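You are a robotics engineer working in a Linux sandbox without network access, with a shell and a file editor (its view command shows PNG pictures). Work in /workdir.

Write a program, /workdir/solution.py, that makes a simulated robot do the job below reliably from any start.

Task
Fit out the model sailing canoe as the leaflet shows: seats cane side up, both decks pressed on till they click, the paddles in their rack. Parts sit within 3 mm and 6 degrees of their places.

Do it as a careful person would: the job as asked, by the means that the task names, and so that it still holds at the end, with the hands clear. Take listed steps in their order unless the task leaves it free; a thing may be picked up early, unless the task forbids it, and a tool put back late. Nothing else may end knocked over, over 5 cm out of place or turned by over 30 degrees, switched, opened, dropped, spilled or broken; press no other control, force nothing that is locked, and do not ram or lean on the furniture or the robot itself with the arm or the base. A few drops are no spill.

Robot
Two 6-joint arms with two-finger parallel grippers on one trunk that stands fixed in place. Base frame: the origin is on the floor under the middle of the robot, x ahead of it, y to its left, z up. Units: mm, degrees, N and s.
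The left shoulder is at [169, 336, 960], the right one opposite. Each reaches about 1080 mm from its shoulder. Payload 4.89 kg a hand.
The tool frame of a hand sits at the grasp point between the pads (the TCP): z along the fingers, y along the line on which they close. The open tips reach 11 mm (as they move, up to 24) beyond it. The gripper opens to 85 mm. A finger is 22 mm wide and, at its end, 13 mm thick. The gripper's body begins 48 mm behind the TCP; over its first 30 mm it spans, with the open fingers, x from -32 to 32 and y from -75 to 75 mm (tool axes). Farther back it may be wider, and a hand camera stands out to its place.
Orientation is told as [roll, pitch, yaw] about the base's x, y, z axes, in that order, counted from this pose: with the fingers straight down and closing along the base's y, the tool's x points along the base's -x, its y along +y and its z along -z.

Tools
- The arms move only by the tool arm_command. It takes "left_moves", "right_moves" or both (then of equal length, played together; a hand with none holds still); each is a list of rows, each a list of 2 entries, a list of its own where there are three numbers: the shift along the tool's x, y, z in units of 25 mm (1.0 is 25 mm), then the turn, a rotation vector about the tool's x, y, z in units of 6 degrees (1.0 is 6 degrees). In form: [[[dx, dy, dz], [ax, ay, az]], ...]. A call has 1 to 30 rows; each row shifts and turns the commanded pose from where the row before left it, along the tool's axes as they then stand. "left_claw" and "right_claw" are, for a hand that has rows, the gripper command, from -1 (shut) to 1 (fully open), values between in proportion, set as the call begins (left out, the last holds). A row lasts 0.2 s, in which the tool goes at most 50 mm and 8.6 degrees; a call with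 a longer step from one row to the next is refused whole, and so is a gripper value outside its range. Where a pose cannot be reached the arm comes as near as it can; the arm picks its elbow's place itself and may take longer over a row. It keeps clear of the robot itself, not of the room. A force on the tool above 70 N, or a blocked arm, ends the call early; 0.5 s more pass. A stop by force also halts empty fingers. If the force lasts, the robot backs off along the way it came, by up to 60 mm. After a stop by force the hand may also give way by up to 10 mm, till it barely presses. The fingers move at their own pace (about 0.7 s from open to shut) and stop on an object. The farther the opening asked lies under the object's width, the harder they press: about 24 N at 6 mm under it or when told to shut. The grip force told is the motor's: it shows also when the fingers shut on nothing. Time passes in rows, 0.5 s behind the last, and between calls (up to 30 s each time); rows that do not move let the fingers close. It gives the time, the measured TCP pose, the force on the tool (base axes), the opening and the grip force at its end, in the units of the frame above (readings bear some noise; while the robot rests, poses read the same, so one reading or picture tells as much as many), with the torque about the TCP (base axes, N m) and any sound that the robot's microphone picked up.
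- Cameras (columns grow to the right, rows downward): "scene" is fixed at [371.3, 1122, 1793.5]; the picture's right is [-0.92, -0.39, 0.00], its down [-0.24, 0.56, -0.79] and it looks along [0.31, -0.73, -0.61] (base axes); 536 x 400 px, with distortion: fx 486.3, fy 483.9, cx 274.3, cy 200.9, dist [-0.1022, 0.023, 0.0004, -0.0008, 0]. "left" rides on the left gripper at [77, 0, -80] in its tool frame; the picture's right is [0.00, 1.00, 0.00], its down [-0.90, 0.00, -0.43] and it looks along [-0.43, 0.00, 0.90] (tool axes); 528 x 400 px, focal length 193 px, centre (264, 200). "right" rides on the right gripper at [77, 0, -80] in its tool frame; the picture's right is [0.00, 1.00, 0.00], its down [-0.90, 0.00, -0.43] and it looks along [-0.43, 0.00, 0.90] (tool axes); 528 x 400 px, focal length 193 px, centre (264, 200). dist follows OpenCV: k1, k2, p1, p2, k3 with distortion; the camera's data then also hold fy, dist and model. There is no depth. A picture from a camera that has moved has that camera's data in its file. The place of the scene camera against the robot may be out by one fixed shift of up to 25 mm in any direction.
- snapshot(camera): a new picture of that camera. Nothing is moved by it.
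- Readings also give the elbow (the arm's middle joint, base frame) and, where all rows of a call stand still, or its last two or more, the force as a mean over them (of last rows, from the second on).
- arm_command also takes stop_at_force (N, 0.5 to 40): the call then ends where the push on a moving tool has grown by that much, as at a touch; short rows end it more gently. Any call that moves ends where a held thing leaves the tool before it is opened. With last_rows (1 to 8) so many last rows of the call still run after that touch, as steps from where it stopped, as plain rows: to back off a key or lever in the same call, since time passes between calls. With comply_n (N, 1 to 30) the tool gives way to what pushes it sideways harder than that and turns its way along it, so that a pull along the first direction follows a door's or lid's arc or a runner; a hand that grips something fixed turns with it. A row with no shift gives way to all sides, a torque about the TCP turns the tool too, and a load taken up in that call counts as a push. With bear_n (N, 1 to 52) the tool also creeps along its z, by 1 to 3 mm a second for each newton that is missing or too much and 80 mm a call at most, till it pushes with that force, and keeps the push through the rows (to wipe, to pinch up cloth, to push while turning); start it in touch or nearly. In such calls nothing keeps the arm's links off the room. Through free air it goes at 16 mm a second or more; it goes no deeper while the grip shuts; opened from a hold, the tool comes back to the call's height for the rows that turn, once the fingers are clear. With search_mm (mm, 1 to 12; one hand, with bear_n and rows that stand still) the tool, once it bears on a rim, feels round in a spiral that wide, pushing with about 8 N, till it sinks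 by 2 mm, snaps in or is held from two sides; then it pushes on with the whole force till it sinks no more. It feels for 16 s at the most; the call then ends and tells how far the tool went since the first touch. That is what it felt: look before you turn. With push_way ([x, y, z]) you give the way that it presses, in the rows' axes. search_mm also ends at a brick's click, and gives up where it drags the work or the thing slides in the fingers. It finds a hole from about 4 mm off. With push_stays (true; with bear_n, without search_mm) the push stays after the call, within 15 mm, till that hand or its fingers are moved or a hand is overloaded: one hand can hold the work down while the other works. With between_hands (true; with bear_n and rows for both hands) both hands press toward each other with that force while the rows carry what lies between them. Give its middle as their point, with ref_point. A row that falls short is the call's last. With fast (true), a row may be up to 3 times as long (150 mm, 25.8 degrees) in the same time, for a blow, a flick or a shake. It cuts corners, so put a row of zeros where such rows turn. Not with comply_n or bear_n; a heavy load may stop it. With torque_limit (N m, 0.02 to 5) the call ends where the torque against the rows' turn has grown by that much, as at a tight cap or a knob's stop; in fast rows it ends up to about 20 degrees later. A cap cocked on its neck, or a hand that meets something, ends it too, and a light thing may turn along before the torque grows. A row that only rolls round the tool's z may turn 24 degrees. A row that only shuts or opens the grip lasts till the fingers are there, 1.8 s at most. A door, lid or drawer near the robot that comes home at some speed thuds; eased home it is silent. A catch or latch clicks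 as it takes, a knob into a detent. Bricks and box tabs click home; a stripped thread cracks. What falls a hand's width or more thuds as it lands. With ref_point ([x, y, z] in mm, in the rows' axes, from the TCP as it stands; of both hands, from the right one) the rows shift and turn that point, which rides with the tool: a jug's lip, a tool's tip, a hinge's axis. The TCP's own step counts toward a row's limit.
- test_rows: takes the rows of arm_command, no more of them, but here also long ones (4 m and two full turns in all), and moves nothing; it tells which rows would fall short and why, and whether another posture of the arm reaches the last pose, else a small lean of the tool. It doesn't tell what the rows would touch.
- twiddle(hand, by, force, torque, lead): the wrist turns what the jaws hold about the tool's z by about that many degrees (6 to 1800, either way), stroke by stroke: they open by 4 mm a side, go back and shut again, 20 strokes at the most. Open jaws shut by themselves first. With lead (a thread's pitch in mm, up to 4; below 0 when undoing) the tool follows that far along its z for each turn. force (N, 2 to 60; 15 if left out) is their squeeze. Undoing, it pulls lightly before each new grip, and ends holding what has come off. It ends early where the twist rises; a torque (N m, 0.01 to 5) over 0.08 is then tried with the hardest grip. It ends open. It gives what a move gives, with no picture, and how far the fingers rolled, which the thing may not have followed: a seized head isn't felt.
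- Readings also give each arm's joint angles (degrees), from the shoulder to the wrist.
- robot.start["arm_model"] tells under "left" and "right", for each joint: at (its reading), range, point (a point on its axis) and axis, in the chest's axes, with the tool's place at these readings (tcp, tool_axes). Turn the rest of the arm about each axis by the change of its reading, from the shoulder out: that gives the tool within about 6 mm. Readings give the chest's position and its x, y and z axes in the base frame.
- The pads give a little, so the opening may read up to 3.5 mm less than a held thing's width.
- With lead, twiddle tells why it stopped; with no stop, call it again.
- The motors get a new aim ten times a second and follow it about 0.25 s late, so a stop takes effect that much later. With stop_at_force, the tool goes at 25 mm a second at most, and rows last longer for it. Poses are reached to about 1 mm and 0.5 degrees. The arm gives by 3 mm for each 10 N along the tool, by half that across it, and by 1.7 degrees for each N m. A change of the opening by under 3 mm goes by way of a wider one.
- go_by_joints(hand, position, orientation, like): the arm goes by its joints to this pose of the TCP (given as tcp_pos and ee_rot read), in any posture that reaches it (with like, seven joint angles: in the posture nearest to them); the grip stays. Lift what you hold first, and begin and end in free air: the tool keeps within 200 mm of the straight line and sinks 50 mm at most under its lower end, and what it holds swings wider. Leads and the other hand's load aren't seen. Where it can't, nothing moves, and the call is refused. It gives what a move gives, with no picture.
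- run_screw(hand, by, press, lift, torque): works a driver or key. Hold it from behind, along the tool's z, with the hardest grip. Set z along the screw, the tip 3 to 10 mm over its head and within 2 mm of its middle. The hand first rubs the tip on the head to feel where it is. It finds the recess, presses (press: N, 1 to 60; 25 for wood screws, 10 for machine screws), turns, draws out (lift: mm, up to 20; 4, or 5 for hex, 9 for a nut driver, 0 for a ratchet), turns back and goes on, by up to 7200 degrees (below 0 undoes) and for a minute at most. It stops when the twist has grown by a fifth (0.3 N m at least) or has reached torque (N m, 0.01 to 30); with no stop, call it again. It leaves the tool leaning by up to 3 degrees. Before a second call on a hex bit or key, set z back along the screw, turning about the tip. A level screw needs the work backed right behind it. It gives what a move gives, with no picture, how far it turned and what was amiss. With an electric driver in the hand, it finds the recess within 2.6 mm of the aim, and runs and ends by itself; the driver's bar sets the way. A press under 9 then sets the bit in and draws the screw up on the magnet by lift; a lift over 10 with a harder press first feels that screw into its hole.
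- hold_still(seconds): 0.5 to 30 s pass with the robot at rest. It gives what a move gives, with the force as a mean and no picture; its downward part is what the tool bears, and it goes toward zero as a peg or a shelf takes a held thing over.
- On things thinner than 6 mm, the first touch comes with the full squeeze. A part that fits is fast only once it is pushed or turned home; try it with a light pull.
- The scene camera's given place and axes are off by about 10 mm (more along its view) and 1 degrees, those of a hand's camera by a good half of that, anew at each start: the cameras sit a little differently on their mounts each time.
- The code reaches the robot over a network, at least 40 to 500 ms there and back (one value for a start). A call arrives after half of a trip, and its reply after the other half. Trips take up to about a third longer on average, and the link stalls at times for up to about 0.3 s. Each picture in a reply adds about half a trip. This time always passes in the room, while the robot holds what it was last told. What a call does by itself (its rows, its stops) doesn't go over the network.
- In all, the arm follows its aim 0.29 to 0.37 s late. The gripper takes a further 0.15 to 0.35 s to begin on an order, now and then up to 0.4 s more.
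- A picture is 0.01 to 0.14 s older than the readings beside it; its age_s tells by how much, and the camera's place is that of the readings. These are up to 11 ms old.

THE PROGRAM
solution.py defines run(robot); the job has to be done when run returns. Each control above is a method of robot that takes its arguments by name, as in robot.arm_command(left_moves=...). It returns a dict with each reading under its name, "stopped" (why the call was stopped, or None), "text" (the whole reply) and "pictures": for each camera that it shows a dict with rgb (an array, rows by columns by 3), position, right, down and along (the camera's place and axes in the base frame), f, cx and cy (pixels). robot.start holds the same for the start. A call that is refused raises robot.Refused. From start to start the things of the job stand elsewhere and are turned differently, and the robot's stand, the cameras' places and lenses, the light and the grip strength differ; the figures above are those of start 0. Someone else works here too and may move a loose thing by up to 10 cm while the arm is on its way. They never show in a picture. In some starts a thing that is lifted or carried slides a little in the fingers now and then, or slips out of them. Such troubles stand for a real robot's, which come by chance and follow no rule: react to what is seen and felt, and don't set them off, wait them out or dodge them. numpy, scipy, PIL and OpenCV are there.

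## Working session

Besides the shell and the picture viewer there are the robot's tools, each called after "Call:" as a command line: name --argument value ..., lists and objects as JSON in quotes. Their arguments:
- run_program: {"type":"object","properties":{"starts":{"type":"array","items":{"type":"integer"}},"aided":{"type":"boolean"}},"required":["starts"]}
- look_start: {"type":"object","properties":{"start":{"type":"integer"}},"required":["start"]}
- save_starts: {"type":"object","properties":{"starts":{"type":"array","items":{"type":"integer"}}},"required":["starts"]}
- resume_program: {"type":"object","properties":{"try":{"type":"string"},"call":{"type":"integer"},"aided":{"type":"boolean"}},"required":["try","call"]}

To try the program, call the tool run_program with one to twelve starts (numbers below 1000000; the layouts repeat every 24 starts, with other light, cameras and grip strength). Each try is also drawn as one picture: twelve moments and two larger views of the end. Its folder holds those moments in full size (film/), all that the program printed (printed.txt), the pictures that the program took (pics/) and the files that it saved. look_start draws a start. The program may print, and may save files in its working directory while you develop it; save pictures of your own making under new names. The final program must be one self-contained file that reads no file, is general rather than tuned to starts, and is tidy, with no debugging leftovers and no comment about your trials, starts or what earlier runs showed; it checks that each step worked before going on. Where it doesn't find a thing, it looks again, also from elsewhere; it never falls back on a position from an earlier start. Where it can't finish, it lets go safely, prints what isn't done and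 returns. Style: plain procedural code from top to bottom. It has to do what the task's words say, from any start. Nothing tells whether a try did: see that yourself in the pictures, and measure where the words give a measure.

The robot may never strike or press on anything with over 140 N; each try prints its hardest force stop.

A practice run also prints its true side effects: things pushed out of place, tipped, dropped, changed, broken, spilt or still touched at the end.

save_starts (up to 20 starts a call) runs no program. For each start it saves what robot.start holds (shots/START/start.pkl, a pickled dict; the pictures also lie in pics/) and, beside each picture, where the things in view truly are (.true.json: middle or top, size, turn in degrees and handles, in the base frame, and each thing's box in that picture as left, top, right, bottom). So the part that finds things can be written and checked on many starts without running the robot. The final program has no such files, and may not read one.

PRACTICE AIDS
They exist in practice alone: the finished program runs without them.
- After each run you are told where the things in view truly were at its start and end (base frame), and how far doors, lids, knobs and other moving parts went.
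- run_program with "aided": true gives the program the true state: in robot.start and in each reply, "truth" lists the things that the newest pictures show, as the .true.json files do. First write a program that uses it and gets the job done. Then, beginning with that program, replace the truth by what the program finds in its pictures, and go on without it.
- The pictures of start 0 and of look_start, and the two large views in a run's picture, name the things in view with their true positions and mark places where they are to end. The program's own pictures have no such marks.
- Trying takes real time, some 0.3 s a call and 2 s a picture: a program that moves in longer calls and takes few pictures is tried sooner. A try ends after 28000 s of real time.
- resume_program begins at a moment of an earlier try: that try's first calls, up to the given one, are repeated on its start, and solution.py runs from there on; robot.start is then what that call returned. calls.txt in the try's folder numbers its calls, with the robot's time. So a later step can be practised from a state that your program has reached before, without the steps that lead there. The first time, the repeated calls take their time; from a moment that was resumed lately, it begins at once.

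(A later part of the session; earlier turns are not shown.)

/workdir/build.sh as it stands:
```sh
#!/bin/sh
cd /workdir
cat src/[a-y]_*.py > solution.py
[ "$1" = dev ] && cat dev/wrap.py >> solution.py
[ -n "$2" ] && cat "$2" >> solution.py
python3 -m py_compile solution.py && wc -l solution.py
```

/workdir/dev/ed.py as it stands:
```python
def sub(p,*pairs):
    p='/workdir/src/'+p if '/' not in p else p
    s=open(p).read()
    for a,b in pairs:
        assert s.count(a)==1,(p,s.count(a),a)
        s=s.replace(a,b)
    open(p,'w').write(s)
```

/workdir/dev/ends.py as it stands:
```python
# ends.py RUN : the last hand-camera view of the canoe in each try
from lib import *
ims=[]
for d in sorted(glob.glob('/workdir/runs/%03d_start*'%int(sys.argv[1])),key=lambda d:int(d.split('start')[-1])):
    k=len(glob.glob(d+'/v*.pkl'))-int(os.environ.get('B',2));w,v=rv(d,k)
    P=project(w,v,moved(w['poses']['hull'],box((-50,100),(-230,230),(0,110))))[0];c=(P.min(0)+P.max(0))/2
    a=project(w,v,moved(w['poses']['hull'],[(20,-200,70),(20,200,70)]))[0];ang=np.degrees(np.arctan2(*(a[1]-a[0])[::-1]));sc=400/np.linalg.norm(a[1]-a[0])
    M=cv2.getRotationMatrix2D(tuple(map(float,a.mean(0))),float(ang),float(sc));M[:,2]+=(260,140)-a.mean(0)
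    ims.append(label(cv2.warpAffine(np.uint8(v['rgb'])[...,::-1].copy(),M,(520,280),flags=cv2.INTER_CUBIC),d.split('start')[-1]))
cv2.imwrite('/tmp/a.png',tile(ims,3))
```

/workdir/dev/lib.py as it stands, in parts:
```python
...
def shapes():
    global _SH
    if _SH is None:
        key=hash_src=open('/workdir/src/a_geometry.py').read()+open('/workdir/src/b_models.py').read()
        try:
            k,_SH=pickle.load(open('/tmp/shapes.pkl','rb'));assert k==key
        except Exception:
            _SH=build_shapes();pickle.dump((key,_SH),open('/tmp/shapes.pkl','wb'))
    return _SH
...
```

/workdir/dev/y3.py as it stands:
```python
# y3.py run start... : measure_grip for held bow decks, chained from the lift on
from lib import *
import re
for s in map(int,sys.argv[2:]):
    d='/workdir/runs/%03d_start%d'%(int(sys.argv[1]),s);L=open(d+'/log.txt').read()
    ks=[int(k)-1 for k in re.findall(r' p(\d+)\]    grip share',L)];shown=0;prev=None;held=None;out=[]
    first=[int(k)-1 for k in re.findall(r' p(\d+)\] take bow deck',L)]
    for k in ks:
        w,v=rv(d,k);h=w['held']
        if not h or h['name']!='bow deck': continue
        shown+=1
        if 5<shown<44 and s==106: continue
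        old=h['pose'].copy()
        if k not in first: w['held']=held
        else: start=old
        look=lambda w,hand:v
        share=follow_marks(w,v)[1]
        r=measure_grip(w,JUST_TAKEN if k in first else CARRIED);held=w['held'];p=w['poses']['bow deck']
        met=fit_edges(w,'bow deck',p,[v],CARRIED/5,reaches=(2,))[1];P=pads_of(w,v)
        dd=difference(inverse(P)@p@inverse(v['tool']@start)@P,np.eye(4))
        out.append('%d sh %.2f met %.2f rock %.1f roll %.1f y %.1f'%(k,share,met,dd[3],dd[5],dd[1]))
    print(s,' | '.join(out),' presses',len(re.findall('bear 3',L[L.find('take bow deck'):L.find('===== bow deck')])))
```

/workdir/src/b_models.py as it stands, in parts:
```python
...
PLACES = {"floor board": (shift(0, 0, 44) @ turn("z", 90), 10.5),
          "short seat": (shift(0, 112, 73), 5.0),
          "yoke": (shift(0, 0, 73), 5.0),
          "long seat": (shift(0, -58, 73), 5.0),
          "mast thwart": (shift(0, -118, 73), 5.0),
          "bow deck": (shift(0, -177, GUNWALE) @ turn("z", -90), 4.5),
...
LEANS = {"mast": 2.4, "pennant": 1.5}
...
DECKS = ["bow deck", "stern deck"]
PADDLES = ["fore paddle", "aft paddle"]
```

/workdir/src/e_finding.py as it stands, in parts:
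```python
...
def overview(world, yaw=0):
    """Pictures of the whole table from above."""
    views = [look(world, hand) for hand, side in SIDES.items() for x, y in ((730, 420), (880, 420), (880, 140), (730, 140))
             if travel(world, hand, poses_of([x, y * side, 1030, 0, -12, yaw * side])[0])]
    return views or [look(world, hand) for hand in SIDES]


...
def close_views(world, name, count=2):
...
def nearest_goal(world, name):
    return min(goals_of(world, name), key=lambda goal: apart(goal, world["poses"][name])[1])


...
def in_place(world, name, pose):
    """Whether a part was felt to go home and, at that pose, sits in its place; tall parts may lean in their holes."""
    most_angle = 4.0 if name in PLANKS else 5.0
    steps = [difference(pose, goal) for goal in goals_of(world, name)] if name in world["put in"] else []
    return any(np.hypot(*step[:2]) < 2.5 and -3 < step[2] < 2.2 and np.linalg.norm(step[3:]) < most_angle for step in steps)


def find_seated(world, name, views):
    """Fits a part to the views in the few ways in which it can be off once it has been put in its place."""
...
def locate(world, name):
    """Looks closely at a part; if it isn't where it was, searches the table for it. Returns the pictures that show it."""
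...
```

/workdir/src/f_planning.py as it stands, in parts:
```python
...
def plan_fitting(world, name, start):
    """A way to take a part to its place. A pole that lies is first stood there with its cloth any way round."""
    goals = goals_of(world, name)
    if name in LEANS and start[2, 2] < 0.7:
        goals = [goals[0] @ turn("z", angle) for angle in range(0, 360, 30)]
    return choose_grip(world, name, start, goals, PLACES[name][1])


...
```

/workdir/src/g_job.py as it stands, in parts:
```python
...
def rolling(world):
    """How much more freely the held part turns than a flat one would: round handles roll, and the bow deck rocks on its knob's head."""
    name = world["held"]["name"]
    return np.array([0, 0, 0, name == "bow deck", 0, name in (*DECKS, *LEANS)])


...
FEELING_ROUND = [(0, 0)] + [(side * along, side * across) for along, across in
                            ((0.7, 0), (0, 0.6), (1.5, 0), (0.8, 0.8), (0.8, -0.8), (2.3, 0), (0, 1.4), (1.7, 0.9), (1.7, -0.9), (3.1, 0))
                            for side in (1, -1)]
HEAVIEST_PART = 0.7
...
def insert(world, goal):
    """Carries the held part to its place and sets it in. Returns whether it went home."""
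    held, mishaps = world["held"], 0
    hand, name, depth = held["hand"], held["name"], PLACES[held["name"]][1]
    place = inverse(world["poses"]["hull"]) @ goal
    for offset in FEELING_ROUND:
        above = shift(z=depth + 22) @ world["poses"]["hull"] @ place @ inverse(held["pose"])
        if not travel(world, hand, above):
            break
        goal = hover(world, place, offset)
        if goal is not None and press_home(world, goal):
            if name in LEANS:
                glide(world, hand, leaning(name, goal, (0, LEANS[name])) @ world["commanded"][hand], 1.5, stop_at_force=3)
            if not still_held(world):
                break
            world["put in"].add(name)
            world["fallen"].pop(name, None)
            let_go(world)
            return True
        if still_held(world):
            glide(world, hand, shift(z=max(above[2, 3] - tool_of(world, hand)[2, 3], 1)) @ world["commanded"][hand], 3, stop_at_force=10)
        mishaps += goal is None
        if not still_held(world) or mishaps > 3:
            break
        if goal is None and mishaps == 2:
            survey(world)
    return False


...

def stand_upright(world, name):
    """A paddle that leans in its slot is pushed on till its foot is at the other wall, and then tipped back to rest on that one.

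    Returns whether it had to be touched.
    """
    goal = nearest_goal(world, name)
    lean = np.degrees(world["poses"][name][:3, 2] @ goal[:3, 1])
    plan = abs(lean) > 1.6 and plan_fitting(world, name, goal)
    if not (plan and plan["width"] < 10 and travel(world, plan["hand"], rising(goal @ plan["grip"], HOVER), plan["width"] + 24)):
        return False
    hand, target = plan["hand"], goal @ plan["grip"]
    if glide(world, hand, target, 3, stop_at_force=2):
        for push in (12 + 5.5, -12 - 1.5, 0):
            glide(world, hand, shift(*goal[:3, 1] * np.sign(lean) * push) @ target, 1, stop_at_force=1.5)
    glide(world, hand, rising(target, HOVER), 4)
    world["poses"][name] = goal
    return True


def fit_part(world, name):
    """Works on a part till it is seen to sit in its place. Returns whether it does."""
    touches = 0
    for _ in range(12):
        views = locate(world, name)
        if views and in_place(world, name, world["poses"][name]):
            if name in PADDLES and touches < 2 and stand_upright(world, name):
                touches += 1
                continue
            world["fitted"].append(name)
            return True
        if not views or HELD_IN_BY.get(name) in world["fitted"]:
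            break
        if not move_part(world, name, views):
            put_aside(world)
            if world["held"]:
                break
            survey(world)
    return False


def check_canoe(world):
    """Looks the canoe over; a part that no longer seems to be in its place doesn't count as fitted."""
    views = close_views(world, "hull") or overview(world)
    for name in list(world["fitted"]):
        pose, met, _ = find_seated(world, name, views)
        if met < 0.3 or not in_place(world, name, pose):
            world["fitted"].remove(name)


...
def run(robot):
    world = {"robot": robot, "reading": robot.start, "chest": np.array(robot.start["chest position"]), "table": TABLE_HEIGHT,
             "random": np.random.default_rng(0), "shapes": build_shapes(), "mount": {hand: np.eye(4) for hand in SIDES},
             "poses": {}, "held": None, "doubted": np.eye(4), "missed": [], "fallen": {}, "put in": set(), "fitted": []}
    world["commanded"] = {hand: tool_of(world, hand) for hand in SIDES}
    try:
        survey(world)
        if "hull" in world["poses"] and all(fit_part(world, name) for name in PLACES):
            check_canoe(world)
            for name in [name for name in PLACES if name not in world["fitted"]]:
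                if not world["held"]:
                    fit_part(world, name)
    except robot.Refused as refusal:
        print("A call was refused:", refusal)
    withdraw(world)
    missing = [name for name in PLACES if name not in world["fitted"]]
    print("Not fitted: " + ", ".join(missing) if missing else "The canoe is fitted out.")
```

```bash
cd /workdir/dev; export OMP_NUM_THREADS=1 OPENBLAS_NUM_THREADS=1; sed -i 's/^        look=lambda w,hand:v/        import lib; lib.look=lambda w,hand:v/' y3.py; python3 y3.py 27 100 101 102 103 104 105 106 107 108 109 110 111;  python3 y3.py 26 112 113 114 115 116 117 118 119 120 121 122 123
```

```text
100 75 sh 0.89 met 0.45 rock 0.6 roll -0.3 y -0.4 | 76 sh 0.58 met 0.64 rock 0.3 roll -0.0 y 0.4 | 77 sh 0.69 met 0.63 rock -0.9 roll 0.5 y 0.0  presses 1
101 75 sh 0.86 met 0.80 rock -1.5 roll -0.6 y 0.4 | 76 sh 0.71 met 0.78 rock -1.7 roll -0.6 y 0.4 | 77 sh 0.83 met 0.69 rock -1.6 roll -0.6 y 0.3  presses 1
102 108 sh 0.84 met 0.60 rock -1.3 roll 0.1 y 0.8 | 109 sh 0.33 met 0.63 rock -1.0 roll -0.0 y 0.6 | 110 sh 0.78 met 0.74 rock -1.2 roll 0.0 y 0.4  presses 1
103 86 sh 0.85 met 0.78 rock -0.2 roll -0.6 y 0.5 | 87 sh 0.73 met 0.66 rock -0.8 roll -0.7 y 0.6 | 88 sh 0.78 met 0.65 rock -0.9 roll -0.9 y 0.4  presses 1
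104 75 sh 0.87 met 0.76 rock 0.5 roll -0.0 y -0.0 | 76 sh 0.80 met 0.71 rock 0.7 roll 0.0 y -0.2 | 77 sh 0.85 met 0.69 rock 0.7 roll 0.1 y -0.2  presses 1
105 86 sh 0.70 met 0.72 rock 0.8 roll 0.4 y -0.6 | 87 sh 0.70 met 0.76 rock 0.9 roll 0.6 y 0.3 | 88 sh 0.79 met 0.77 rock 0.9 roll 0.8 y 0.2  presses 1
106 81 sh 0.70 met 0.81 rock -0.0 roll 0.1 y -0.4 | 82 sh 0.47 met 0.53 rock 2.7 roll -1.7 y -0.7 | 83 sh 0.64 met 0.69 rock 4.5 roll -1.0 y -0.5 | 84 sh 0.68 met 0.64 rock 4.7 roll -0.9 y -0.5 | 85 sh 0.64 met 0.71 rock 5.2 roll -0.2 y -0.4 | 136 sh 0.76 met 0.81 rock 0.5 roll -0.4 y 0.1 | 137 sh 0.51 met 0.68 rock 3.0 roll -1.8 y -0.4 | 138 sh 0.69 met 0.63 rock 3.5 roll -2.6 y -0.0  presses 22
107 75 sh 0.79 met 0.68 rock 0.3 roll -0.1 y 0.3 | 76 sh 0.53 met 0.71 rock -0.3 roll 0.2 y -0.0 | 77 sh 0.69 met 0.73 rock -0.7 roll -0.0 y 0.1  presses 1
108 87 sh 0.87 met 0.75 rock 0.3 roll 0.3 y -0.1 | 88 sh 0.64 met 0.76 rock 0.4 roll 0.3 y -0.3 | 89 sh 0.92 met 0.76 rock 0.4 roll 0.3 y 0.1  presses 1
109 116 sh 0.76 met 0.71 rock 0.3 roll 0.1 y -0.1 | 117 sh 0.36 met 0.64 rock -0.1 roll 0.9 y -0.1 | 118 sh 0.69 met 0.79 rock 0.1 roll 0.5 y -0.3  presses 1
110 84 sh 0.88 met 0.78 rock 0.8 roll -0.6 y 0.0 | 85 sh 0.70 met 0.81 rock 0.8 roll -0.5 y -0.5 | 86 sh 0.78 met 0.79 rock 0.9 roll -0.4 y -0.4  presses 1
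111 75 sh 0.84 met 0.79 rock -0.1 roll 0.1 y 1.1 | 80 sh 0.81 met 0.69 rock 0.8 roll 0.2 y -0.4 | 81 sh 0.62 met 0.77 rock 0.9 roll 0.2 y 0.4 | 82 sh 0.81 met 0.77 rock 1.0 roll 0.3 y 0.2  presses 1
112 91 sh 0.88 met 0.78 rock 0.5 roll 0.4 y -0.2 | 92 sh 0.67 met 0.77 rock 0.5 roll 0.3 y 0.4 | 93 sh 0.81 met 0.70 rock 0.5 roll 0.2 y -0.0  presses 1
113 98 sh 0.78 met 0.83 rock -0.2 roll -0.2 y -0.1 | 99 sh 0.49 met 0.69 rock -0.2 roll -0.4 y -0.7 | 100 sh 0.84 met 0.73 rock -0.1 roll -0.5 y -0.8  presses 1
114 79 sh 0.83 met 0.61 rock 0.1 roll 0.1 y 0.1 | 80 sh 0.61 met 0.53 rock -0.2 roll 0.4 y 0.1 | 81 sh 0.62 met 0.65 rock -1.3 roll 1.1 y -0.0  presses 1
115 78 sh 0.81 met 0.81 rock 0.0 roll 0.3 y 0.0 | 79 sh 0.56 met 0.77 rock 0.0 roll 0.4 y -0.3 | 80 sh 0.80 met 0.71 rock 0.1 roll 0.4 y -0.2  presses 1
116 93 sh 0.84 met 0.57 rock -0.3 roll 0.1 y 0.5 | 94 sh 0.64 met 0.62 rock -0.3 roll 0.1 y -0.3 | 95 sh 0.58 met 0.74 rock 0.8 roll -0.3 y -0.2  presses 1
117 78 sh 0.86 met 0.81 rock -0.2 roll 0.0 y 0.1 | 79 sh 0.66 met 0.78 rock -0.1 roll 0.1 y -0.1 | 80 sh 0.79 met 0.81 rock -0.2 roll 0.1 y -0.0  presses 1
118 93 sh 0.90 met 0.60 rock 0.0 roll 0.1 y 0.3 | 94 sh 0.71 met 0.54 rock 0.4 roll 0.6 y -0.2 | 95 sh 0.74 met 0.59 rock -0.8 roll 0.9 y 0.1  presses 1
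119 107 sh 0.84 met 0.66 rock 0.2 roll 0.3 y -0.2 | 108 sh 0.48 met 0.73 rock 0.3 roll 0.4 y -0.8 | 109 sh 0.71 met 0.63 rock -0.0 roll 0.6 y -0.6  presses 1
120 81 sh 0.85 met 0.82 rock 0.0 roll 0.5 y 0.0 | 82 sh 0.79 met 0.84 rock 0.2 roll 0.6 y 0.2 | 83 sh 0.84 met 0.82 rock 0.2 roll 0.6 y 0.3  presses 1
121 75 sh 0.75 met 0.72 rock 0.8 roll -0.2 y -0.1 | 76 sh 0.56 met 0.72 rock 1.9 roll -0.9 y -1.3 | 77 sh 0.69 met 0.66 rock 1.3 roll -0.8 y -0.9  presses 1
122 83 sh 0.74 met 0.88 rock -0.0 roll -0.0 y -0.6 | 84 sh 0.61 met 0.80 rock 0.2 roll 0.1 y -0.7 | 85 sh 0.79 met 0.81 rock 0.2 roll 0.2 y -0.8  presses 1
123 84 sh 0.82 met 0.53 rock -1.4 roll -0.1 y 0.4 | 85 sh 0.48 met 0.67 rock -1.8 roll -0.1 y 0.5 | 86 sh 0.71 met 0.57 rock -2.1 roll 0.7 y 0.3  presses 1
```

```bash
cd /workdir; export OMP_NUM_THREADS=1 OPENBLAS_NUM_THREADS=1; cat > /tmp/e2.py <<'EOF'
import sys; sys.path.insert(0,'dev')
from ed import sub
sub('g_job.py',
('''                            ((0.7, 0), (0, 0.6), (1.5, 0), (0.8, 0.8), (0.8, -0.8), (2.3, 0), (0, 1.4), (1.7, 0.9), (1.7, -0.9), (3.1, 0))
                            for side in (1, -1)]''','''                            ((0.7, 0), (0, 0.6), (1.5, 0), (0.8, 0.8), (0.8, -0.8), (2.3, 0), (0, 1.4)) for side in (1, -1)]'''),
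('''def stand_upright(world, name):
''','''def lean_of(world, name, pose):
    """The angle by which a paddle at that pose leans across its slot."""
    return np.degrees(pose[:3, 2] @ nearest_goal(world, name)[:3, 1])


def stand_upright(world, name):
'''),
('''    goal = nearest_goal(world, name)
    lean = np.degrees(world["poses"][name][:3, 2] @ goal[:3, 1])
''','''    goal, lean = nearest_goal(world, name), lean_of(world, name, world["poses"][name])
'''),
('''    for _ in range(12):
        views = locate(world, name)
''','''    for _ in range(12):
        views = not world["held"] and locate(world, name)
'''),
('''def check_canoe(world):
    """Looks the canoe over; a part that no longer seems to be in its place doesn't count as fitted."""
    views = close_views(world, "hull") or overview(world)
    for name in list(world["fitted"]):
        pose, met, _ = find_seated(world, name, views)
        if met < 0.3 or not in_place(world, name, pose):
            world["fitted"].remove(name)
''','''def fit_and_check(world, names, most_lean):
    """Fits parts in their order, then looks the canoe over and sees again to whatever seems out of place or leans too far in the rack.

    Returns whether the parts went in.
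    """
    if not all(fit_part(world, name) for name in names):
        return False
    views, amiss = close_views(world, "hull") or overview(world), []
    for name in world["fitted"]:
        pose, met, _ = find_seated(world, name, views)
        if met < 0.3 or not in_place(world, name, pose) or name in PADDLES and abs(lean_of(world, name, pose)) > most_lean:
            amiss.append(name)
    world["fitted"] = [name for name in world["fitted"] if name not in amiss]
    for name in amiss:
        fit_part(world, name)
    return True
'''),
('''        if "hull" in world["poses"] and all(fit_part(world, name) for name in PLACES):
            check_canoe(world)
            for name in [name for name in PLACES if name not in world["fitted"]]:
                if not world["held"]:
                    fit_part(world, name)
''','''        if "hull" in world["poses"] and fit_and_check(world, [name for name in PLACES if name not in POLES], 2.0):
            fit_and_check(world, POLES, 2.6)
'''),
('name in (*DECKS, *LEANS)','name in DECKS + POLES'),
('            if name in LEANS:\n','            if name in POLES:\n'),
)
sub('b_models.py',('PADDLES = ["fore paddle", "aft paddle"]','PADDLES = ["fore paddle", "aft paddle"]\nPOLES = ["mast", "pennant"]'))
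sub('f_planning.py',('if name in LEANS and','if name in POLES and'))
EOF
python3 /tmp/e2.py; grep -n "LEANS" src/*.py; ./build.sh dev; rm -rf old/src_028; cp -r src old/src_028; df -h /workdir | tail -1
```

```text
src/b_models.py:156:LEANS = {"mast": 2.4, "pennant": 1.5}
src/g_job.py:271:                glide(world, hand, leaning(name, goal, (0, LEANS[name])) @ world["commanded"][hand], 1.5, stop_at_force=3)
2044 solution.py
/dev/vda        252G  9.5G   72G  12% /
```

Call:
run_program --starts '[124,125,126,127,128,129,130,131,132,133,134,135]'

```text
start 124: the program ran to its end; ended at 1198 s after 508 calls; force stops 0; side effects: none; picture: runs/028_start124/film.png
truly, at the start (base frame, mm): short seat middle [830.0, 384.0, 744.0], turned 102.0 degrees; carrying yoke middle [930.0, 274.0, 760.0], turned -77.0 degrees; long seat middle [942.0, 218.0, 760.0], turned -77.0 degrees; mast thwart middle [759.0, 385.0, 744.0], turned -7.0 degrees; floor board middle [911.0, 37.0, 744.0], turned -93.0 degrees; mast middle [947.0, -204.0, 838.0], turned -96.0 degrees; pennant middle [925.0, -405.0, 783.0], turned 84.0 degrees; paddle middle [936.0, -302.0, 811.0], turned -6.0 degrees; paddle middle [932.0, -343.0, 811.0], turned -6.0 degrees; bow deck middle [769.0, -314.0, 752.0], turned -176.0 degrees; stern deck middle [666.0, 313.0, 752.0], turned -119.0 degrees; parts rest middle [920.0, 318.0, 748.0], turned -77.0 degrees; canoe hull middle [722.0, 10.0, 789.0], turned -90.0 degrees; parts block middle [936.0, -304.0, 751.0], turned -96.0 degrees; wooden triangle middle [804.0, -525.0, 748.0], turned -42.0 degrees
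truly, at the end (base frame, mm): short seat middle [698.0, 122.0, 813.0], turned 90.0 degrees; carrying yoke middle [698.0, 10.0, 813.0], turned -90.0 degrees; long seat middle [698.0, -48.0, 813.0], turned -90.0 degrees; mast thwart middle [698.0, -108.0, 813.0], turned -90.0 degrees; floor board middle [699.0, 10.0, 784.0], turned -90.0 degrees; mast middle [699.0, -54.0, 872.0], turned -90.0 degrees; pennant middle [698.0, 204.0, 860.0], turned -90.0 degrees; paddle middle [780.0, 58.0, 826.0], turned -90.0 degrees; paddle middle [779.0, 122.0, 826.0], turned 90.0 degrees; bow deck middle [698.0, -169.0, 826.0], turned -90.0 degrees; stern deck middle [698.0, 189.0, 826.0], turned -90.0 degrees
The canoe is fitted out.

start 125: the program ran to its end; ended at 1634 s after 608 calls; force stops 0; side effects: none; picture: runs/028_start125/film.png
truly, at the start (base frame, mm): short seat middle [963.0, 315.0, 747.0], turned 136.0 degrees; carrying yoke middle [896.0, 224.0, 760.0], turned -90.0 degrees; long seat middle [896.0, 166.0, 760.0], turned -90.0 degrees; mast thwart middle [976.0, 170.0, 744.0], turned -170.0 degrees; floor board middle [926.0, 12.0, 744.0], turned -28.0 degrees; mast middle [844.0, -159.0, 838.0], turned -89.0 degrees; pennant middle [850.0, -361.0, 783.0], turned 91.0 degrees; paddle middle [847.0, -257.0, 811.0], turned 1.0 degrees; paddle middle [848.0, -298.0, 811.0], turned 1.0 degrees; bow deck middle [720.0, -306.0, 752.0], turned -60.0 degrees; stern deck middle [797.0, 388.0, 752.0], turned -23.0 degrees; parts rest middle [895.0, 269.0, 748.0], turned -90.0 degrees; canoe hull middle [722.0, 10.0, 789.0], turned -90.0 degrees; parts block middle [847.0, -259.0, 751.0], turned -89.0 degrees
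truly, at the end (base frame, mm): short seat middle [698.0, 122.0, 813.0], turned 91.0 degrees; carrying yoke middle [698.0, 10.0, 813.0], turned -90.0 degrees; long seat middle [698.0, -48.0, 813.0], turned -90.0 degrees; mast thwart middle [698.0, -108.0, 813.0], turned 90.0 degrees; floor board middle [698.0, 10.0, 784.0], turned -90.0 degrees; mast middle [698.0, -54.0, 872.0], turned -90.0 degrees; pennant middle [698.0, 203.0, 860.0], turned -90.0 degrees; paddle middle [781.0, 58.0, 826.0], turned -90.0 degrees; paddle middle [781.0, 122.0, 826.0], turned 90.0 degrees; bow deck middle [698.0, -169.0, 826.0], turned -92.0 degrees; stern deck middle [698.0, 189.0, 826.0], turned -90.0 degrees
The canoe is fitted out.

start 126: the program ran to its end; ended at 1101 s after 412 calls; force stops 0; side effects: none; picture: runs/028_start126/film.png
truly, at the start (base frame, mm): short seat middle [854.0, 385.0, 748.0], turned -163.0 degrees; carrying yoke middle [876.0, 196.0, 760.0], turned -100.0 degrees; long seat middle [866.0, 139.0, 760.0], turned -100.0 degrees; mast thwart middle [850.0, 26.0, 744.0], turned -101.0 degrees; floor board middle [1006.0, -345.0, 744.0], turned 56.0 degrees; mast middle [897.0, -240.0, 838.0], turned -90.0 degrees; pennant middle [899.0, -442.0, 783.0], turned 90.0 degrees; paddle middle [898.0, -338.0, 811.0], turned 0.0 degrees; paddle middle [898.0, -379.0, 811.0], turned 0.0 degrees; bow deck middle [703.0, -349.0, 752.0], turned 121.0 degrees; stern deck middle [655.0, 268.0, 752.0], turned -16.0 degrees; canoe hull middle [722.0, -40.0, 789.0], turned -90.0 degrees
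truly, at the end (base frame, mm): short seat middle [698.0, 72.0, 813.0], turned -89.0 degrees; carrying yoke middle [698.0, -40.0, 813.0], turned -90.0 degrees; long seat middle [698.0, -98.0, 813.0], turned -90.0 degrees; mast thwart middle [698.0, -158.0, 813.0], turned -90.0 degrees; floor board middle [698.0, -41.0, 784.0], turned -90.0 degrees; mast middle [698.0, -104.0, 872.0], turned -90.0 degrees; pennant middle [698.0, 153.0, 860.0], turned -91.0 degrees; paddle middle [782.0, 8.0, 826.0], turned -90.0 degrees; paddle middle [782.0, 72.0, 826.0], turned 90.0 degrees; bow deck middle [698.0, -219.0, 826.0], turned -90.0 degrees; stern deck middle [698.0, 139.0, 826.0], turned -91.0 degrees
The canoe is fitted out.

start 127: the program ran to its end; ended at 1161 s after 444 calls; force stops 0; side effects: none; picture: runs/028_start127/film.png
truly, at the start (base frame, mm): short seat middle [844.0, 404.0, 744.0], turned 123.0 degrees; carrying yoke middle [885.0, 178.0, 760.0], turned -82.0 degrees; long seat middle [893.0, 120.0, 760.0], turned -82.0 degrees; mast thwart middle [818.0, 290.0, 753.0], turned -73.0 degrees; floor board middle [897.0, -60.0, 744.0], turned 59.0 degrees; mast middle [886.0, -225.0, 838.0], turned -89.0 degrees; pennant middle [891.0, -427.0, 783.0], turned 91.0 degrees; paddle middle [888.0, -323.0, 811.0], turned 1.0 degrees; paddle middle [889.0, -364.0, 811.0], turned 1.0 degrees; bow deck middle [1012.0, -441.0, 752.0], turned -120.0 degrees; stern deck middle [700.0, 294.0, 752.0], turned -109.0 degrees; parts rest middle [879.0, 222.0, 748.0], turned -82.0 degrees; canoe hull middle [722.0, -40.0, 789.0], turned -90.0 degrees
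truly, at the end (base frame, mm): short seat middle [698.0, 72.0, 813.0], turned 90.0 degrees; carrying yoke middle [698.0, -40.0, 813.0], turned -90.0 degrees; long seat middle [698.0, -98.0, 813.0], turned -90.0 degrees; mast thwart middle [698.0, -158.0, 813.0], turned -90.0 degrees; floor board middle [698.0, -40.0, 784.0], turned 90.0 degrees; mast middle [698.0, -104.0, 872.0], turned -90.0 degrees; pennant middle [698.0, 154.0, 860.0], turned -90.0 degrees; paddle middle [779.0, 8.0, 826.0], turned -90.0 degrees; paddle middle [782.0, 72.0, 826.0], turned 90.0 degrees; bow deck middle [698.0, -219.0, 826.0], turned -90.0 degrees; stern deck middle [698.0, 139.0, 826.0], turned -90.0 degrees
The canoe is fitted out.

start 128: the program ran to its end; ended at 1048 s after 439 calls; force stops 0; side effects: none; picture: runs/028_start128/film.png
truly, at the start (base frame, mm): short seat middle [846.0, 274.0, 748.0], turned -101.0 degrees; carrying yoke middle [913.0, 233.0, 760.0], turned -82.0 degrees; long seat middle [921.0, 175.0, 760.0], turned -82.0 degrees; mast thwart middle [777.0, 366.0, 744.0], turned -14.0 degrees; floor board middle [906.0, 12.0, 744.0], turned -114.0 degrees; mast middle [846.0, -251.0, 838.0], turned -89.0 degrees; pennant middle [850.0, -453.0, 783.0], turned 91.0 degrees; paddle middle [848.0, -349.0, 811.0], turned 1.0 degrees; paddle middle [849.0, -390.0, 811.0], turned 1.0 degrees; bow deck middle [709.0, -345.0, 752.0], turned -99.0 degrees; stern deck middle [692.0, 331.0, 752.0], turned -141.0 degrees; canoe hull middle [722.0, -40.0, 789.0], turned -90.0 degrees
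truly, at the end (base frame, mm): short seat middle [698.0, 72.0, 813.0], turned -90.0 degrees; carrying yoke middle [698.0, -40.0, 813.0], turned -90.0 degrees; long seat middle [698.0, -98.0, 813.0], turned -90.0 degrees; mast thwart middle [698.0, -158.0, 813.0], turned -90.0 degrees; floor board middle [698.0, -40.0, 784.0], turned -90.0 degrees; mast middle [698.0, -104.0, 872.0], turned -90.0 degrees; pennant middle [698.0, 154.0, 860.0], turned -91.0 degrees; paddle middle [782.0, 8.0, 826.0], turned 90.0 degrees; paddle middle [781.0, 72.0, 826.0], turned 90.0 degrees; bow deck middle [698.0, -219.0, 826.0], turned -89.0 degrees; stern deck middle [698.0, 139.0, 826.0], turned -90.0 degrees
The canoe is fitted out.

start 129: the program ran to its end; ended at 1440 s after 595 calls; force stops 0; side effects: none; picture: runs/028_start129/film.png
truly, at the start (base frame, mm): short seat middle [832.0, 386.0, 757.0], turned 88.0 degrees; carrying yoke middle [882.0, 295.0, 760.0], turned -81.0 degrees; long seat middle [891.0, 238.0, 760.0], turned -81.0 degrees; mast thwart middle [718.0, 353.0, 744.0], turned -163.0 degrees; floor board middle [892.0, 113.0, 744.0], turned 50.0 degrees; mast middle [859.0, -84.0, 838.0], turned -84.0 degrees; pennant middle [880.0, -285.0, 783.0], turned 96.0 degrees; paddle middle [869.0, -181.0, 811.0], turned 6.0 degrees; paddle middle [873.0, -222.0, 811.0], turned 6.0 degrees; bow deck middle [757.0, -274.0, 752.0], turned -25.0 degrees; stern deck middle [740.0, 467.0, 752.0], turned 165.0 degrees; parts rest middle [875.0, 340.0, 748.0], turned -81.0 degrees; canoe hull middle [722.0, 60.0, 789.0], turned -90.0 degrees; parts block middle [870.0, -184.0, 751.0], turned -84.0 degrees
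truly, at the end (base frame, mm): short seat middle [697.0, 172.0, 813.0], turned 90.0 degrees; carrying yoke middle [697.0, 60.0, 813.0], turned -90.0 degrees; long seat middle [697.0, 2.0, 813.0], turned -90.0 degrees; mast thwart middle [697.0, -58.0, 813.0], turned -90.0 degrees; floor board middle [697.0, 60.0, 784.0], turned -90.0 degrees; mast middle [697.0, -4.0, 872.0], turned -90.0 degrees; pennant middle [698.0, 253.0, 860.0], turned -91.0 degrees; paddle middle [781.0, 107.0, 826.0], turned -90.0 degrees; paddle middle [779.0, 171.0, 826.0], turned 90.0 degrees; bow deck middle [696.0, -119.0, 826.0], turned -89.0 degrees; stern deck middle [698.0, 239.0, 826.0], turned -90.0 degrees
The canoe is fitted out.

start 130: the program ran to its end; ended at 1122 s after 461 calls; force stops 0; side effects: none; picture: runs/028_start130/film.png
truly, at the start (base frame, mm): short seat middle [682.0, 375.0, 744.0], turned -160.0 degrees; carrying yoke middle [910.0, 309.0, 760.0], turned -81.0 degrees; long seat middle [920.0, 252.0, 760.0], turned -81.0 degrees; mast thwart middle [985.0, 208.0, 744.0], turned -65.0 degrees; floor board middle [896.0, 21.0, 744.0], turned 38.0 degrees; mast middle [897.0, -150.0, 838.0], turned -96.0 degrees; pennant middle [876.0, -351.0, 783.0], turned 84.0 degrees; paddle middle [887.0, -248.0, 811.0], turned -6.0 degrees; paddle middle [882.0, -289.0, 811.0], turned -6.0 degrees; bow deck middle [995.0, -98.0, 752.0], turned -157.0 degrees; stern deck middle [884.0, 149.0, 752.0], turned -110.0 degrees; canoe hull middle [722.0, 60.0, 789.0], turned -90.0 degrees; parts rest middle [903.0, 354.0, 748.0], turned -81.0 degrees
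truly, at the end (base frame, mm): short seat middle [698.0, 172.0, 813.0], turned 90.0 degrees; carrying yoke middle [698.0, 60.0, 813.0], turned -90.0 degrees; long seat middle [698.0, 2.0, 813.0], turned -90.0 degrees; mast thwart middle [698.0, -57.0, 813.0], turned -90.0 degrees; floor board middle [698.0, 59.0, 784.0], turned 90.0 degrees; mast middle [698.0, -4.0, 872.0], turned -90.0 degrees; pennant middle [698.0, 254.0, 860.0], turned -91.0 degrees; paddle middle [779.0, 108.0, 826.0], turned -90.0 degrees; paddle middle [781.0, 172.0, 826.0], turned 90.0 degrees; bow deck middle [698.0, -119.0, 826.0], turned -90.0 degrees; stern deck middle [698.0, 239.0, 826.0], turned -90.0 degrees
The canoe is fitted out.

start 131: the program ran to its end; ended at 1127 s after 471 calls; force stops 0; side effects: none; picture: runs/028_start131/film.png
truly, at the start (base frame, mm): short seat middle [824.0, 422.0, 755.0], turned 133.0 degrees; carrying yoke middle [882.0, 274.0, 760.0], turned -83.0 degrees; long seat middle [889.0, 217.0, 760.0], turned -83.0 degrees; mast thwart middle [980.0, 395.0, 744.0], turned 39.0 degrees; floor board middle [891.0, 32.0, 744.0], turned -91.0 degrees; mast middle [901.0, -193.0, 838.0], turned -93.0 degrees; pennant middle [891.0, -394.0, 783.0], turned 87.0 degrees; paddle middle [896.0, -290.0, 811.0], turned -3.0 degrees; paddle middle [894.0, -331.0, 811.0], turned -3.0 degrees; bow deck middle [850.0, -133.0, 752.0], turned 179.0 degrees; stern deck middle [712.0, 300.0, 752.0], turned 11.0 degrees; canoe hull middle [722.0, 10.0, 789.0], turned -90.0 degrees; parts rest middle [876.0, 319.0, 748.0], turned -83.0 degrees; parts block middle [896.0, -293.0, 751.0], turned -93.0 degrees
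truly, at the end (base frame, mm): short seat middle [697.0, 122.0, 813.0], turned 90.0 degrees; carrying yoke middle [698.0, 10.0, 813.0], turned -90.0 degrees; long seat middle [698.0, -48.0, 813.0], turned -90.0 degrees; mast thwart middle [698.0, -108.0, 813.0], turned 90.0 degrees; floor board middle [698.0, 10.0, 784.0], turned -90.0 degrees; mast middle [698.0, -54.0, 872.0], turned -90.0 degrees; pennant middle [698.0, 203.0, 860.0], turned -90.0 degrees; paddle middle [778.0, 58.0, 826.0], turned -90.0 degrees; paddle middle [780.0, 122.0, 826.0], turned 90.0 degrees; bow deck middle [698.0, -169.0, 826.0], turned -90.0 degrees; stern deck middle [698.0, 189.0, 826.0], turned -90.0 degrees
The canoe is fitted out.

start 132: the program ran to its end; ended at 1029 s after 435 calls; force stops 0; side effects: none; picture: runs/028_start132/film.png
truly, at the start (base frame, mm): short seat middle [920.0, 241.0, 760.0], turned -108.0 degrees; carrying yoke middle [959.0, 134.0, 760.0], turned -75.0 degrees; long seat middle [975.0, 78.0, 760.0], turned -75.0 degrees; mast thwart middle [941.0, 332.0, 744.0], turned 100.0 degrees; floor board middle [918.0, -179.0, 744.0], turned -34.0 degrees; mast middle [887.0, -320.0, 838.0], turned -75.0 degrees; pennant middle [940.0, -515.0, 783.0], turned 105.0 degrees; paddle middle [912.0, -415.0, 811.0], turned 15.0 degrees; paddle middle [923.0, -454.0, 811.0], turned 15.0 degrees; bow deck middle [684.0, -393.0, 752.0], turned -70.0 degrees; stern deck middle [714.0, 253.0, 752.0], turned -53.0 degrees
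truly, at the end (base frame, mm): short seat middle [698.0, 22.0, 813.0], turned -90.0 degrees; carrying yoke middle [698.0, -90.0, 813.0], turned -90.0 degrees; long seat middle [698.0, -148.0, 813.0], turned -90.0 degrees; mast thwart middle [698.0, -207.0, 813.0], turned 90.0 degrees; floor board middle [698.0, -89.0, 784.0], turned 90.0 degrees; mast middle [698.0, -154.0, 872.0], turned -90.0 degrees; pennant middle [697.0, 104.0, 860.0], turned -87.0 degrees; paddle middle [779.0, -42.0, 826.0], turned -90.0 degrees; paddle middle [780.0, 22.0, 826.0], turned 90.0 degrees; bow deck middle [698.0, -269.0, 826.0], turned -90.0 degrees; stern deck middle [698.0, 89.0, 826.0], turned -92.0 degrees
The canoe is fitted out.

start 133: the program ran to its end; ended at 966 s after 424 calls; force stops 0; side effects: none; picture: runs/028_start133/film.png
truly, at the start (base frame, mm): short seat middle [881.0, 439.0, 747.0], turned -33.0 degrees; carrying yoke middle [922.0, 231.0, 760.0], turned -89.0 degrees; long seat middle [923.0, 173.0, 760.0], turned -89.0 degrees; mast thwart middle [782.0, 430.0, 744.0], turned -132.0 degrees; floor board middle [898.0, 0.0, 744.0], turned 127.0 degrees; mast middle [894.0, -254.0, 838.0], turned -104.0 degrees; pennant middle [844.0, -450.0, 783.0], turned 75.0 degrees; paddle middle [870.0, -349.0, 811.0], turned -15.0 degrees; paddle middle [860.0, -389.0, 811.0], turned -15.0 degrees; bow deck middle [725.0, -375.0, 752.0], turned 157.0 degrees; stern deck middle [742.0, 328.0, 752.0], turned 85.0 degrees; canoe hull middle [722.0, 10.0, 789.0], turned -90.0 degrees; parts rest middle [922.0, 276.0, 748.0], turned -89.0 degrees
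truly, at the end (base frame, mm): short seat middle [698.0, 122.0, 813.0], turned -90.0 degrees; carrying yoke middle [698.0, 10.0, 813.0], turned -90.0 degrees; long seat middle [698.0, -48.0, 813.0], turned -90.0 degrees; mast thwart middle [698.0, -107.0, 813.0], turned -90.0 degrees; floor board middle [698.0, 10.0, 784.0], turned 90.0 degrees; mast middle [698.0, -54.0, 872.0], turned -90.0 degrees; pennant middle [698.0, 203.0, 860.0], turned -90.0 degrees; paddle middle [779.0, 58.0, 826.0], turned -89.0 degrees; paddle middle [782.0, 122.0, 826.0], turned 90.0 degrees; bow deck middle [698.0, -169.0, 826.0], turned -90.0 degrees; stern deck middle [698.0, 189.0, 826.0], turned -90.0 degrees
The canoe is fitted out.

start 134: the program ran to its end; ended at 1115 s after 458 calls; force stops 0; side effects: none; picture: runs/028_start134/film.png
truly, at the start (base frame, mm): short seat middle [969.0, 397.0, 744.0], turned -6.0 degrees; carrying yoke middle [913.0, 192.0, 760.0], turned -90.0 degrees; long seat middle [913.0, 134.0, 760.0], turned -90.0 degrees; mast thwart middle [899.0, 329.0, 755.0], turned 0.0 degrees; floor board middle [831.0, 107.0, 744.0], turned 96.0 degrees; mast middle [858.0, -153.0, 838.0], turned -79.0 degrees; pennant middle [897.0, -351.0, 783.0], turned 101.0 degrees; paddle middle [877.0, -249.0, 811.0], turned 11.0 degrees; paddle middle [885.0, -289.0, 811.0], turned 11.0 degrees; bow deck middle [699.0, -379.0, 752.0], turned 48.0 degrees; stern deck middle [689.0, 291.0, 752.0], turned -13.0 degrees; canoe hull middle [722.0, -40.0, 789.0], turned -90.0 degrees; parts rest middle [913.0, 237.0, 748.0], turned -90.0 degrees; parts block middle [878.0, -251.0, 751.0], turned -79.0 degrees
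truly, at the end (base frame, mm): short seat middle [698.0, 72.0, 813.0], turned -90.0 degrees; carrying yoke middle [698.0, -40.0, 813.0], turned -90.0 degrees; long seat middle [698.0, -98.0, 813.0], turned -90.0 degrees; mast thwart middle [698.0, -157.0, 813.0], turned -90.0 degrees; floor board middle [698.0, -40.0, 784.0], turned -90.0 degrees; mast middle [698.0, -104.0, 872.0], turned -90.0 degrees; pennant middle [698.0, 153.0, 860.0], turned -90.0 degrees; paddle middle [781.0, 8.0, 826.0], turned -90.0 degrees; paddle middle [780.0, 72.0, 826.0], turned 91.0 degrees; bow deck middle [698.0, -219.0, 826.0], turned -90.0 degrees; stern deck middle [698.0, 139.0, 826.0], turned -91.0 degrees
The canoe is fitted out.

start 135: the program ran to its end; ended at 1094 s after 439 calls; force stops 0; side effects: none; picture: runs/028_start135/film.png
truly, at the start (base frame, mm): short seat middle [891.0, 209.0, 758.0], turned -46.0 degrees; carrying yoke middle [905.0, 135.0, 760.0], turned -90.0 degrees; long seat middle [905.0, 77.0, 760.0], turned -90.0 degrees; mast thwart middle [823.0, 87.0, 744.0], turned 11.0 degrees; floor board middle [905.0, -101.0, 744.0], turned 56.0 degrees; mast middle [862.0, -344.0, 838.0], turned -83.0 degrees; pennant middle [886.0, -544.0, 783.0], turned 97.0 degrees; paddle middle [874.0, -441.0, 811.0], turned 7.0 degrees; paddle middle [879.0, -482.0, 811.0], turned 7.0 degrees; bow deck middle [1047.0, -344.0, 752.0], turned 43.0 degrees; stern deck middle [1048.0, 242.0, 752.0], turned -180.0 degrees; canoe hull middle [722.0, -90.0, 789.0], turned -90.0 degrees
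truly, at the end (base frame, mm): short seat middle [698.0, 22.0, 813.0], turned -90.0 degrees; carrying yoke middle [698.0, -90.0, 813.0], turned -90.0 degrees; long seat middle [698.0, -148.0, 813.0], turned -90.0 degrees; mast thwart middle [698.0, -208.0, 813.0], turned 90.0 degrees; floor board middle [698.0, -90.0, 784.0], turned 90.0 degrees; mast middle [697.0, -154.0, 872.0], turned -90.0 degrees; pennant middle [698.0, 103.0, 860.0], turned -89.0 degrees; paddle middle [779.0, -42.0, 826.0], turned 90.0 degrees; paddle middle [778.0, 22.0, 826.0], turned 90.0 degrees; bow deck middle [698.0, -269.0, 826.0], turned -90.0 degrees; stern deck middle [698.0, 89.0, 826.0], turned -90.0 degrees
The canoe is fitted out.
```

```bash
cd /workdir; export OMP_NUM_THREADS=1 OPENBLAS_NUM_THREADS=1; for d in runs/028_*; do echo "== $d: $(grep -c 'stood upright' $d/log.txt) uprights, $(grep -c 'not home' $d/log.txt) not home"; grep -E '\*\*|   !' $d/log.txt | grep -v -E 'stood upright|heard: snap|not home' | cut -c1-170 | head -24; done; cd dev; python3 ends.py 28
```

```text
== runs/028_start124: 0 uprights, 1 not home
[ 357  669 p55]    ! left [] ['stopped in row 15 (left hand): the held thing left the tool; the commanded pose is now the measured one'] gap 0.0 [743.7, 2.8, 868.5]
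[ 357  669 p55] ** travel failed left [697.3 -47.9 862.2] [743.7   2.8 868.5]
[ 357  669 p55] ** insert failed
[ 359  672 p55] ** DROPPED long seat [746.    2.6 939.3]
[ 414  763 p66] ** fallen long seat found (array([820.8, -10.6, 756. ]), [0.27, 0.05, -0.96]) truth None
[ 902 1393 p128] ** not in place floor board [ 0.6 -0.1  2.4 -1.  -0.  -0.1]
[1099 1625 p155]    ! right ['stop_at_force'] ['stopped in row 6 (right hand): the force on the tool changed by as much as was asked; the commanded pose now l'] gap 5.9 [
== runs/028_start125: 1 uprights, 1 not home
[ 168  397 p20] ** seems moved floor board
[ 168  397 p20] ** take failed floor board gap 36.9
[ 354  654 p43] ** take failed short seat gap 38.1
[ 456  773 p55] ** take failed short seat gap 38.0
[ 766 1164 p102]    ! left [] ['stopped in row 12 (left hand): the held thing left the tool; the commanded pose is now the measured one'] gap 0.2 [878.2, 79.7, 869.6]
[ 766 1164 p102] ** travel failed left [ 692.6 -107.9  868.5] [878.2  79.7 869.6]
[ 766 1164 p102] ** insert failed
[ 768 1166 p102] ** DROPPED mast thwart [879.3  80.7 941.8]
[ 841 1280 p113] ** fallen mast thwart found (array([927.1,  91.6, 745.7]), [0.0, -0.01, -1.0]) truth None
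[1121 1605 p146]    ! right ['stop_at_force'] ['stopped in row 4 (right hand): the force on the tool changed by as much as was asked; the commanded pose now l'] gap 7.8 [
[1291 1792 p161]    ! right ['stop_at_force'] ['stopped in row 6 (right hand): the force on the tool changed by as much as was asked; the commanded pose now l'] gap 18.3 
[1551 2125 p189] ** not in place pennant [ 0.1 -0.4 -0.9 -3.5 -0.8 -9.8]
[1551 2126 p189] ** not in place pennant [-0.6 -0.7 -0.6 -3.7 -0.2 -9.7]
== runs/028_start126: 0 uprights, 0 not home
[ 930 1367 p115]    ! right ['stop_at_force'] ['stopped in row 7 (right hand): the force on the tool changed by as much as was asked; the commanded pose now l'] gap 8.0 [
== runs/028_start127: 1 uprights, 0 not home
[ 229  481 p31] ** seems moved short seat
[ 229  481 p31] ** take failed short seat gap 38.7
[ 558  943 p80]    ! left ['bear_n', 'search_mm'] ['the left tool went since the first touch: [-1.4, -0.2, -5.2]', 'stopped in row 5 (left hand): it sank and bears again,
== runs/028_start128: 2 uprights, 0 not home
[ 876 1297 p119]    ! right ['stop_at_force'] ['stopped in row 4 (right hand): the force on the tool changed by as much as was asked; the commanded pose now l'] gap 8.2 [
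[ 919 1365 p123]    ! right ['stop_at_force'] ['stopped in row 6 (right hand): the force on the tool changed by as much as was asked; the commanded pose now l'] gap 8.2 [
== runs/028_start129: 2 uprights, 2 not home
[ 619  989 p100]    ! left ['bear_n', 'search_mm'] ['the left tool went since the first touch: [-4.1, -0.7, -1.2]'] gap 19.8 [694.2, -58.1, 838.6]
[ 662 1075 p103]    ! left ['bear_n', 'search_mm'] ['the left tool went since the first touch: [-1.1, 0.2, -4.3]', 'stopped in row 5 (left hand): it sank and bears again,
[1069 1571 p150] ** not in place bow deck [ 0.1 -0.   1.8  0.  -3.1  4.2]
[1115 1617 p156]    ! right ['stop_at_force'] ['stopped in row 5 (right hand): the force on the tool changed by as much as was asked; the commanded pose now l'] gap 7.9 [
[1204 1726 p166]    ! right ['stop_at_force'] ['stopped in row 9 (right hand): the held thing left the tool; the commanded pose is now the measured one'] gap 0.0 [878.8, 
[1206 1727 p166] ** DROPPED pennant [ 878.3 -265.6  932.6]
[1206 1727 p166] ** take failed pennant gap 0.0
[1275 1834 p177] ** fallen pennant found (array([ 882.1, -284.8,  781.6]), [-0.06, 0.01, 1.0]) truth None
[1332 1897 p182]    ! right ['stop_at_force'] ['stopped in row 6 (right hand): the force on the tool changed by as much as was asked; the commanded pose now l'] gap 6.0 [
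== runs/028_start130: 1 uprights, 0 not home
[ 237  511 p33]    ! left [] ['stopped in row 17 (left hand): the held thing left the tool; the commanded pose is now the measured one'] gap 0.1 [680.8, 198.5, 888.6]
[ 237  511 p33] ** travel failed left [697.9 172.2 862.5] [680.8 198.5 888.6]
[ 237  511 p33] ** insert failed
[ 239  515 p33] ** DROPPED short seat [681.4 198.9 959.4]
[ 301  630 p44] ** fallen short seat found (array([704.4, 171.9, 801.2]), [0.59, 0.0, 0.81]) truth None
[1050 1567 p144]    ! right ['stop_at_force'] ['stopped in row 6 (right hand): the force on the tool changed by as much as was asked; the commanded pose now l'] gap 6.1 [
== runs/028_start131: 2 uprights, 0 not home
[ 915 1352 p119]    ! right ['stop_at_force'] ['stopped in row 3 (right hand): the force on the tool changed by as much as was asked; the commanded pose now l'] gap 8.0 [
[1049 1530 p135] ** not in place pennant [-0.1 -0.4 -0.3 -3.2  0.6 -4. ]
[1049 1532 p135] ** not in place pennant [ -0.4  -0.7  -0.4  -3.5   0.2 -23.1]
== runs/028_start132: 2 uprights, 0 not home
[ 438  801 p68]    ! left ['bear_n', 'search_mm'] ['the left tool went since the first touch: [-1.0, -0.1, -4.8]', 'stopped in row 5 (left hand): it sank and bears again,
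[ 689 1120 p103]    ! right ['stop_at_force'] ['stopped in row 4 (right hand): the force on the tool changed by as much as was asked; the commanded pose now l'] gap 18.0 
== runs/028_start133: 0 uprights, 1 not home
== runs/028_start134: 1 uprights, 0 not home
[ 422  762 p63] ** side mast thwart [0.0, -0.62, 0.79] [np.float32(-1.0), 0]
[ 527  905 p74]    ! right ['bear_n', 'search_mm'] ['the right tool went since the first touch: [-1.3, -0.1, -4.7]', 'stopped in row 5 (right hand): it sank and bears aga
[1069 1577 p137]    ! right ['stop_at_force'] ['stopped in row 3 (right hand): the force on the tool changed by as much as was asked; the commanded pose now l'] gap 6.1 [
== runs/028_start135: 2 uprights, 0 not home
[ 956 1404 p124]    ! right ['stop_at_force'] ['stopped in row 7 (right hand): the force on the tool changed by as much as was asked; the commanded pose now l'] gap 8.1 [
```

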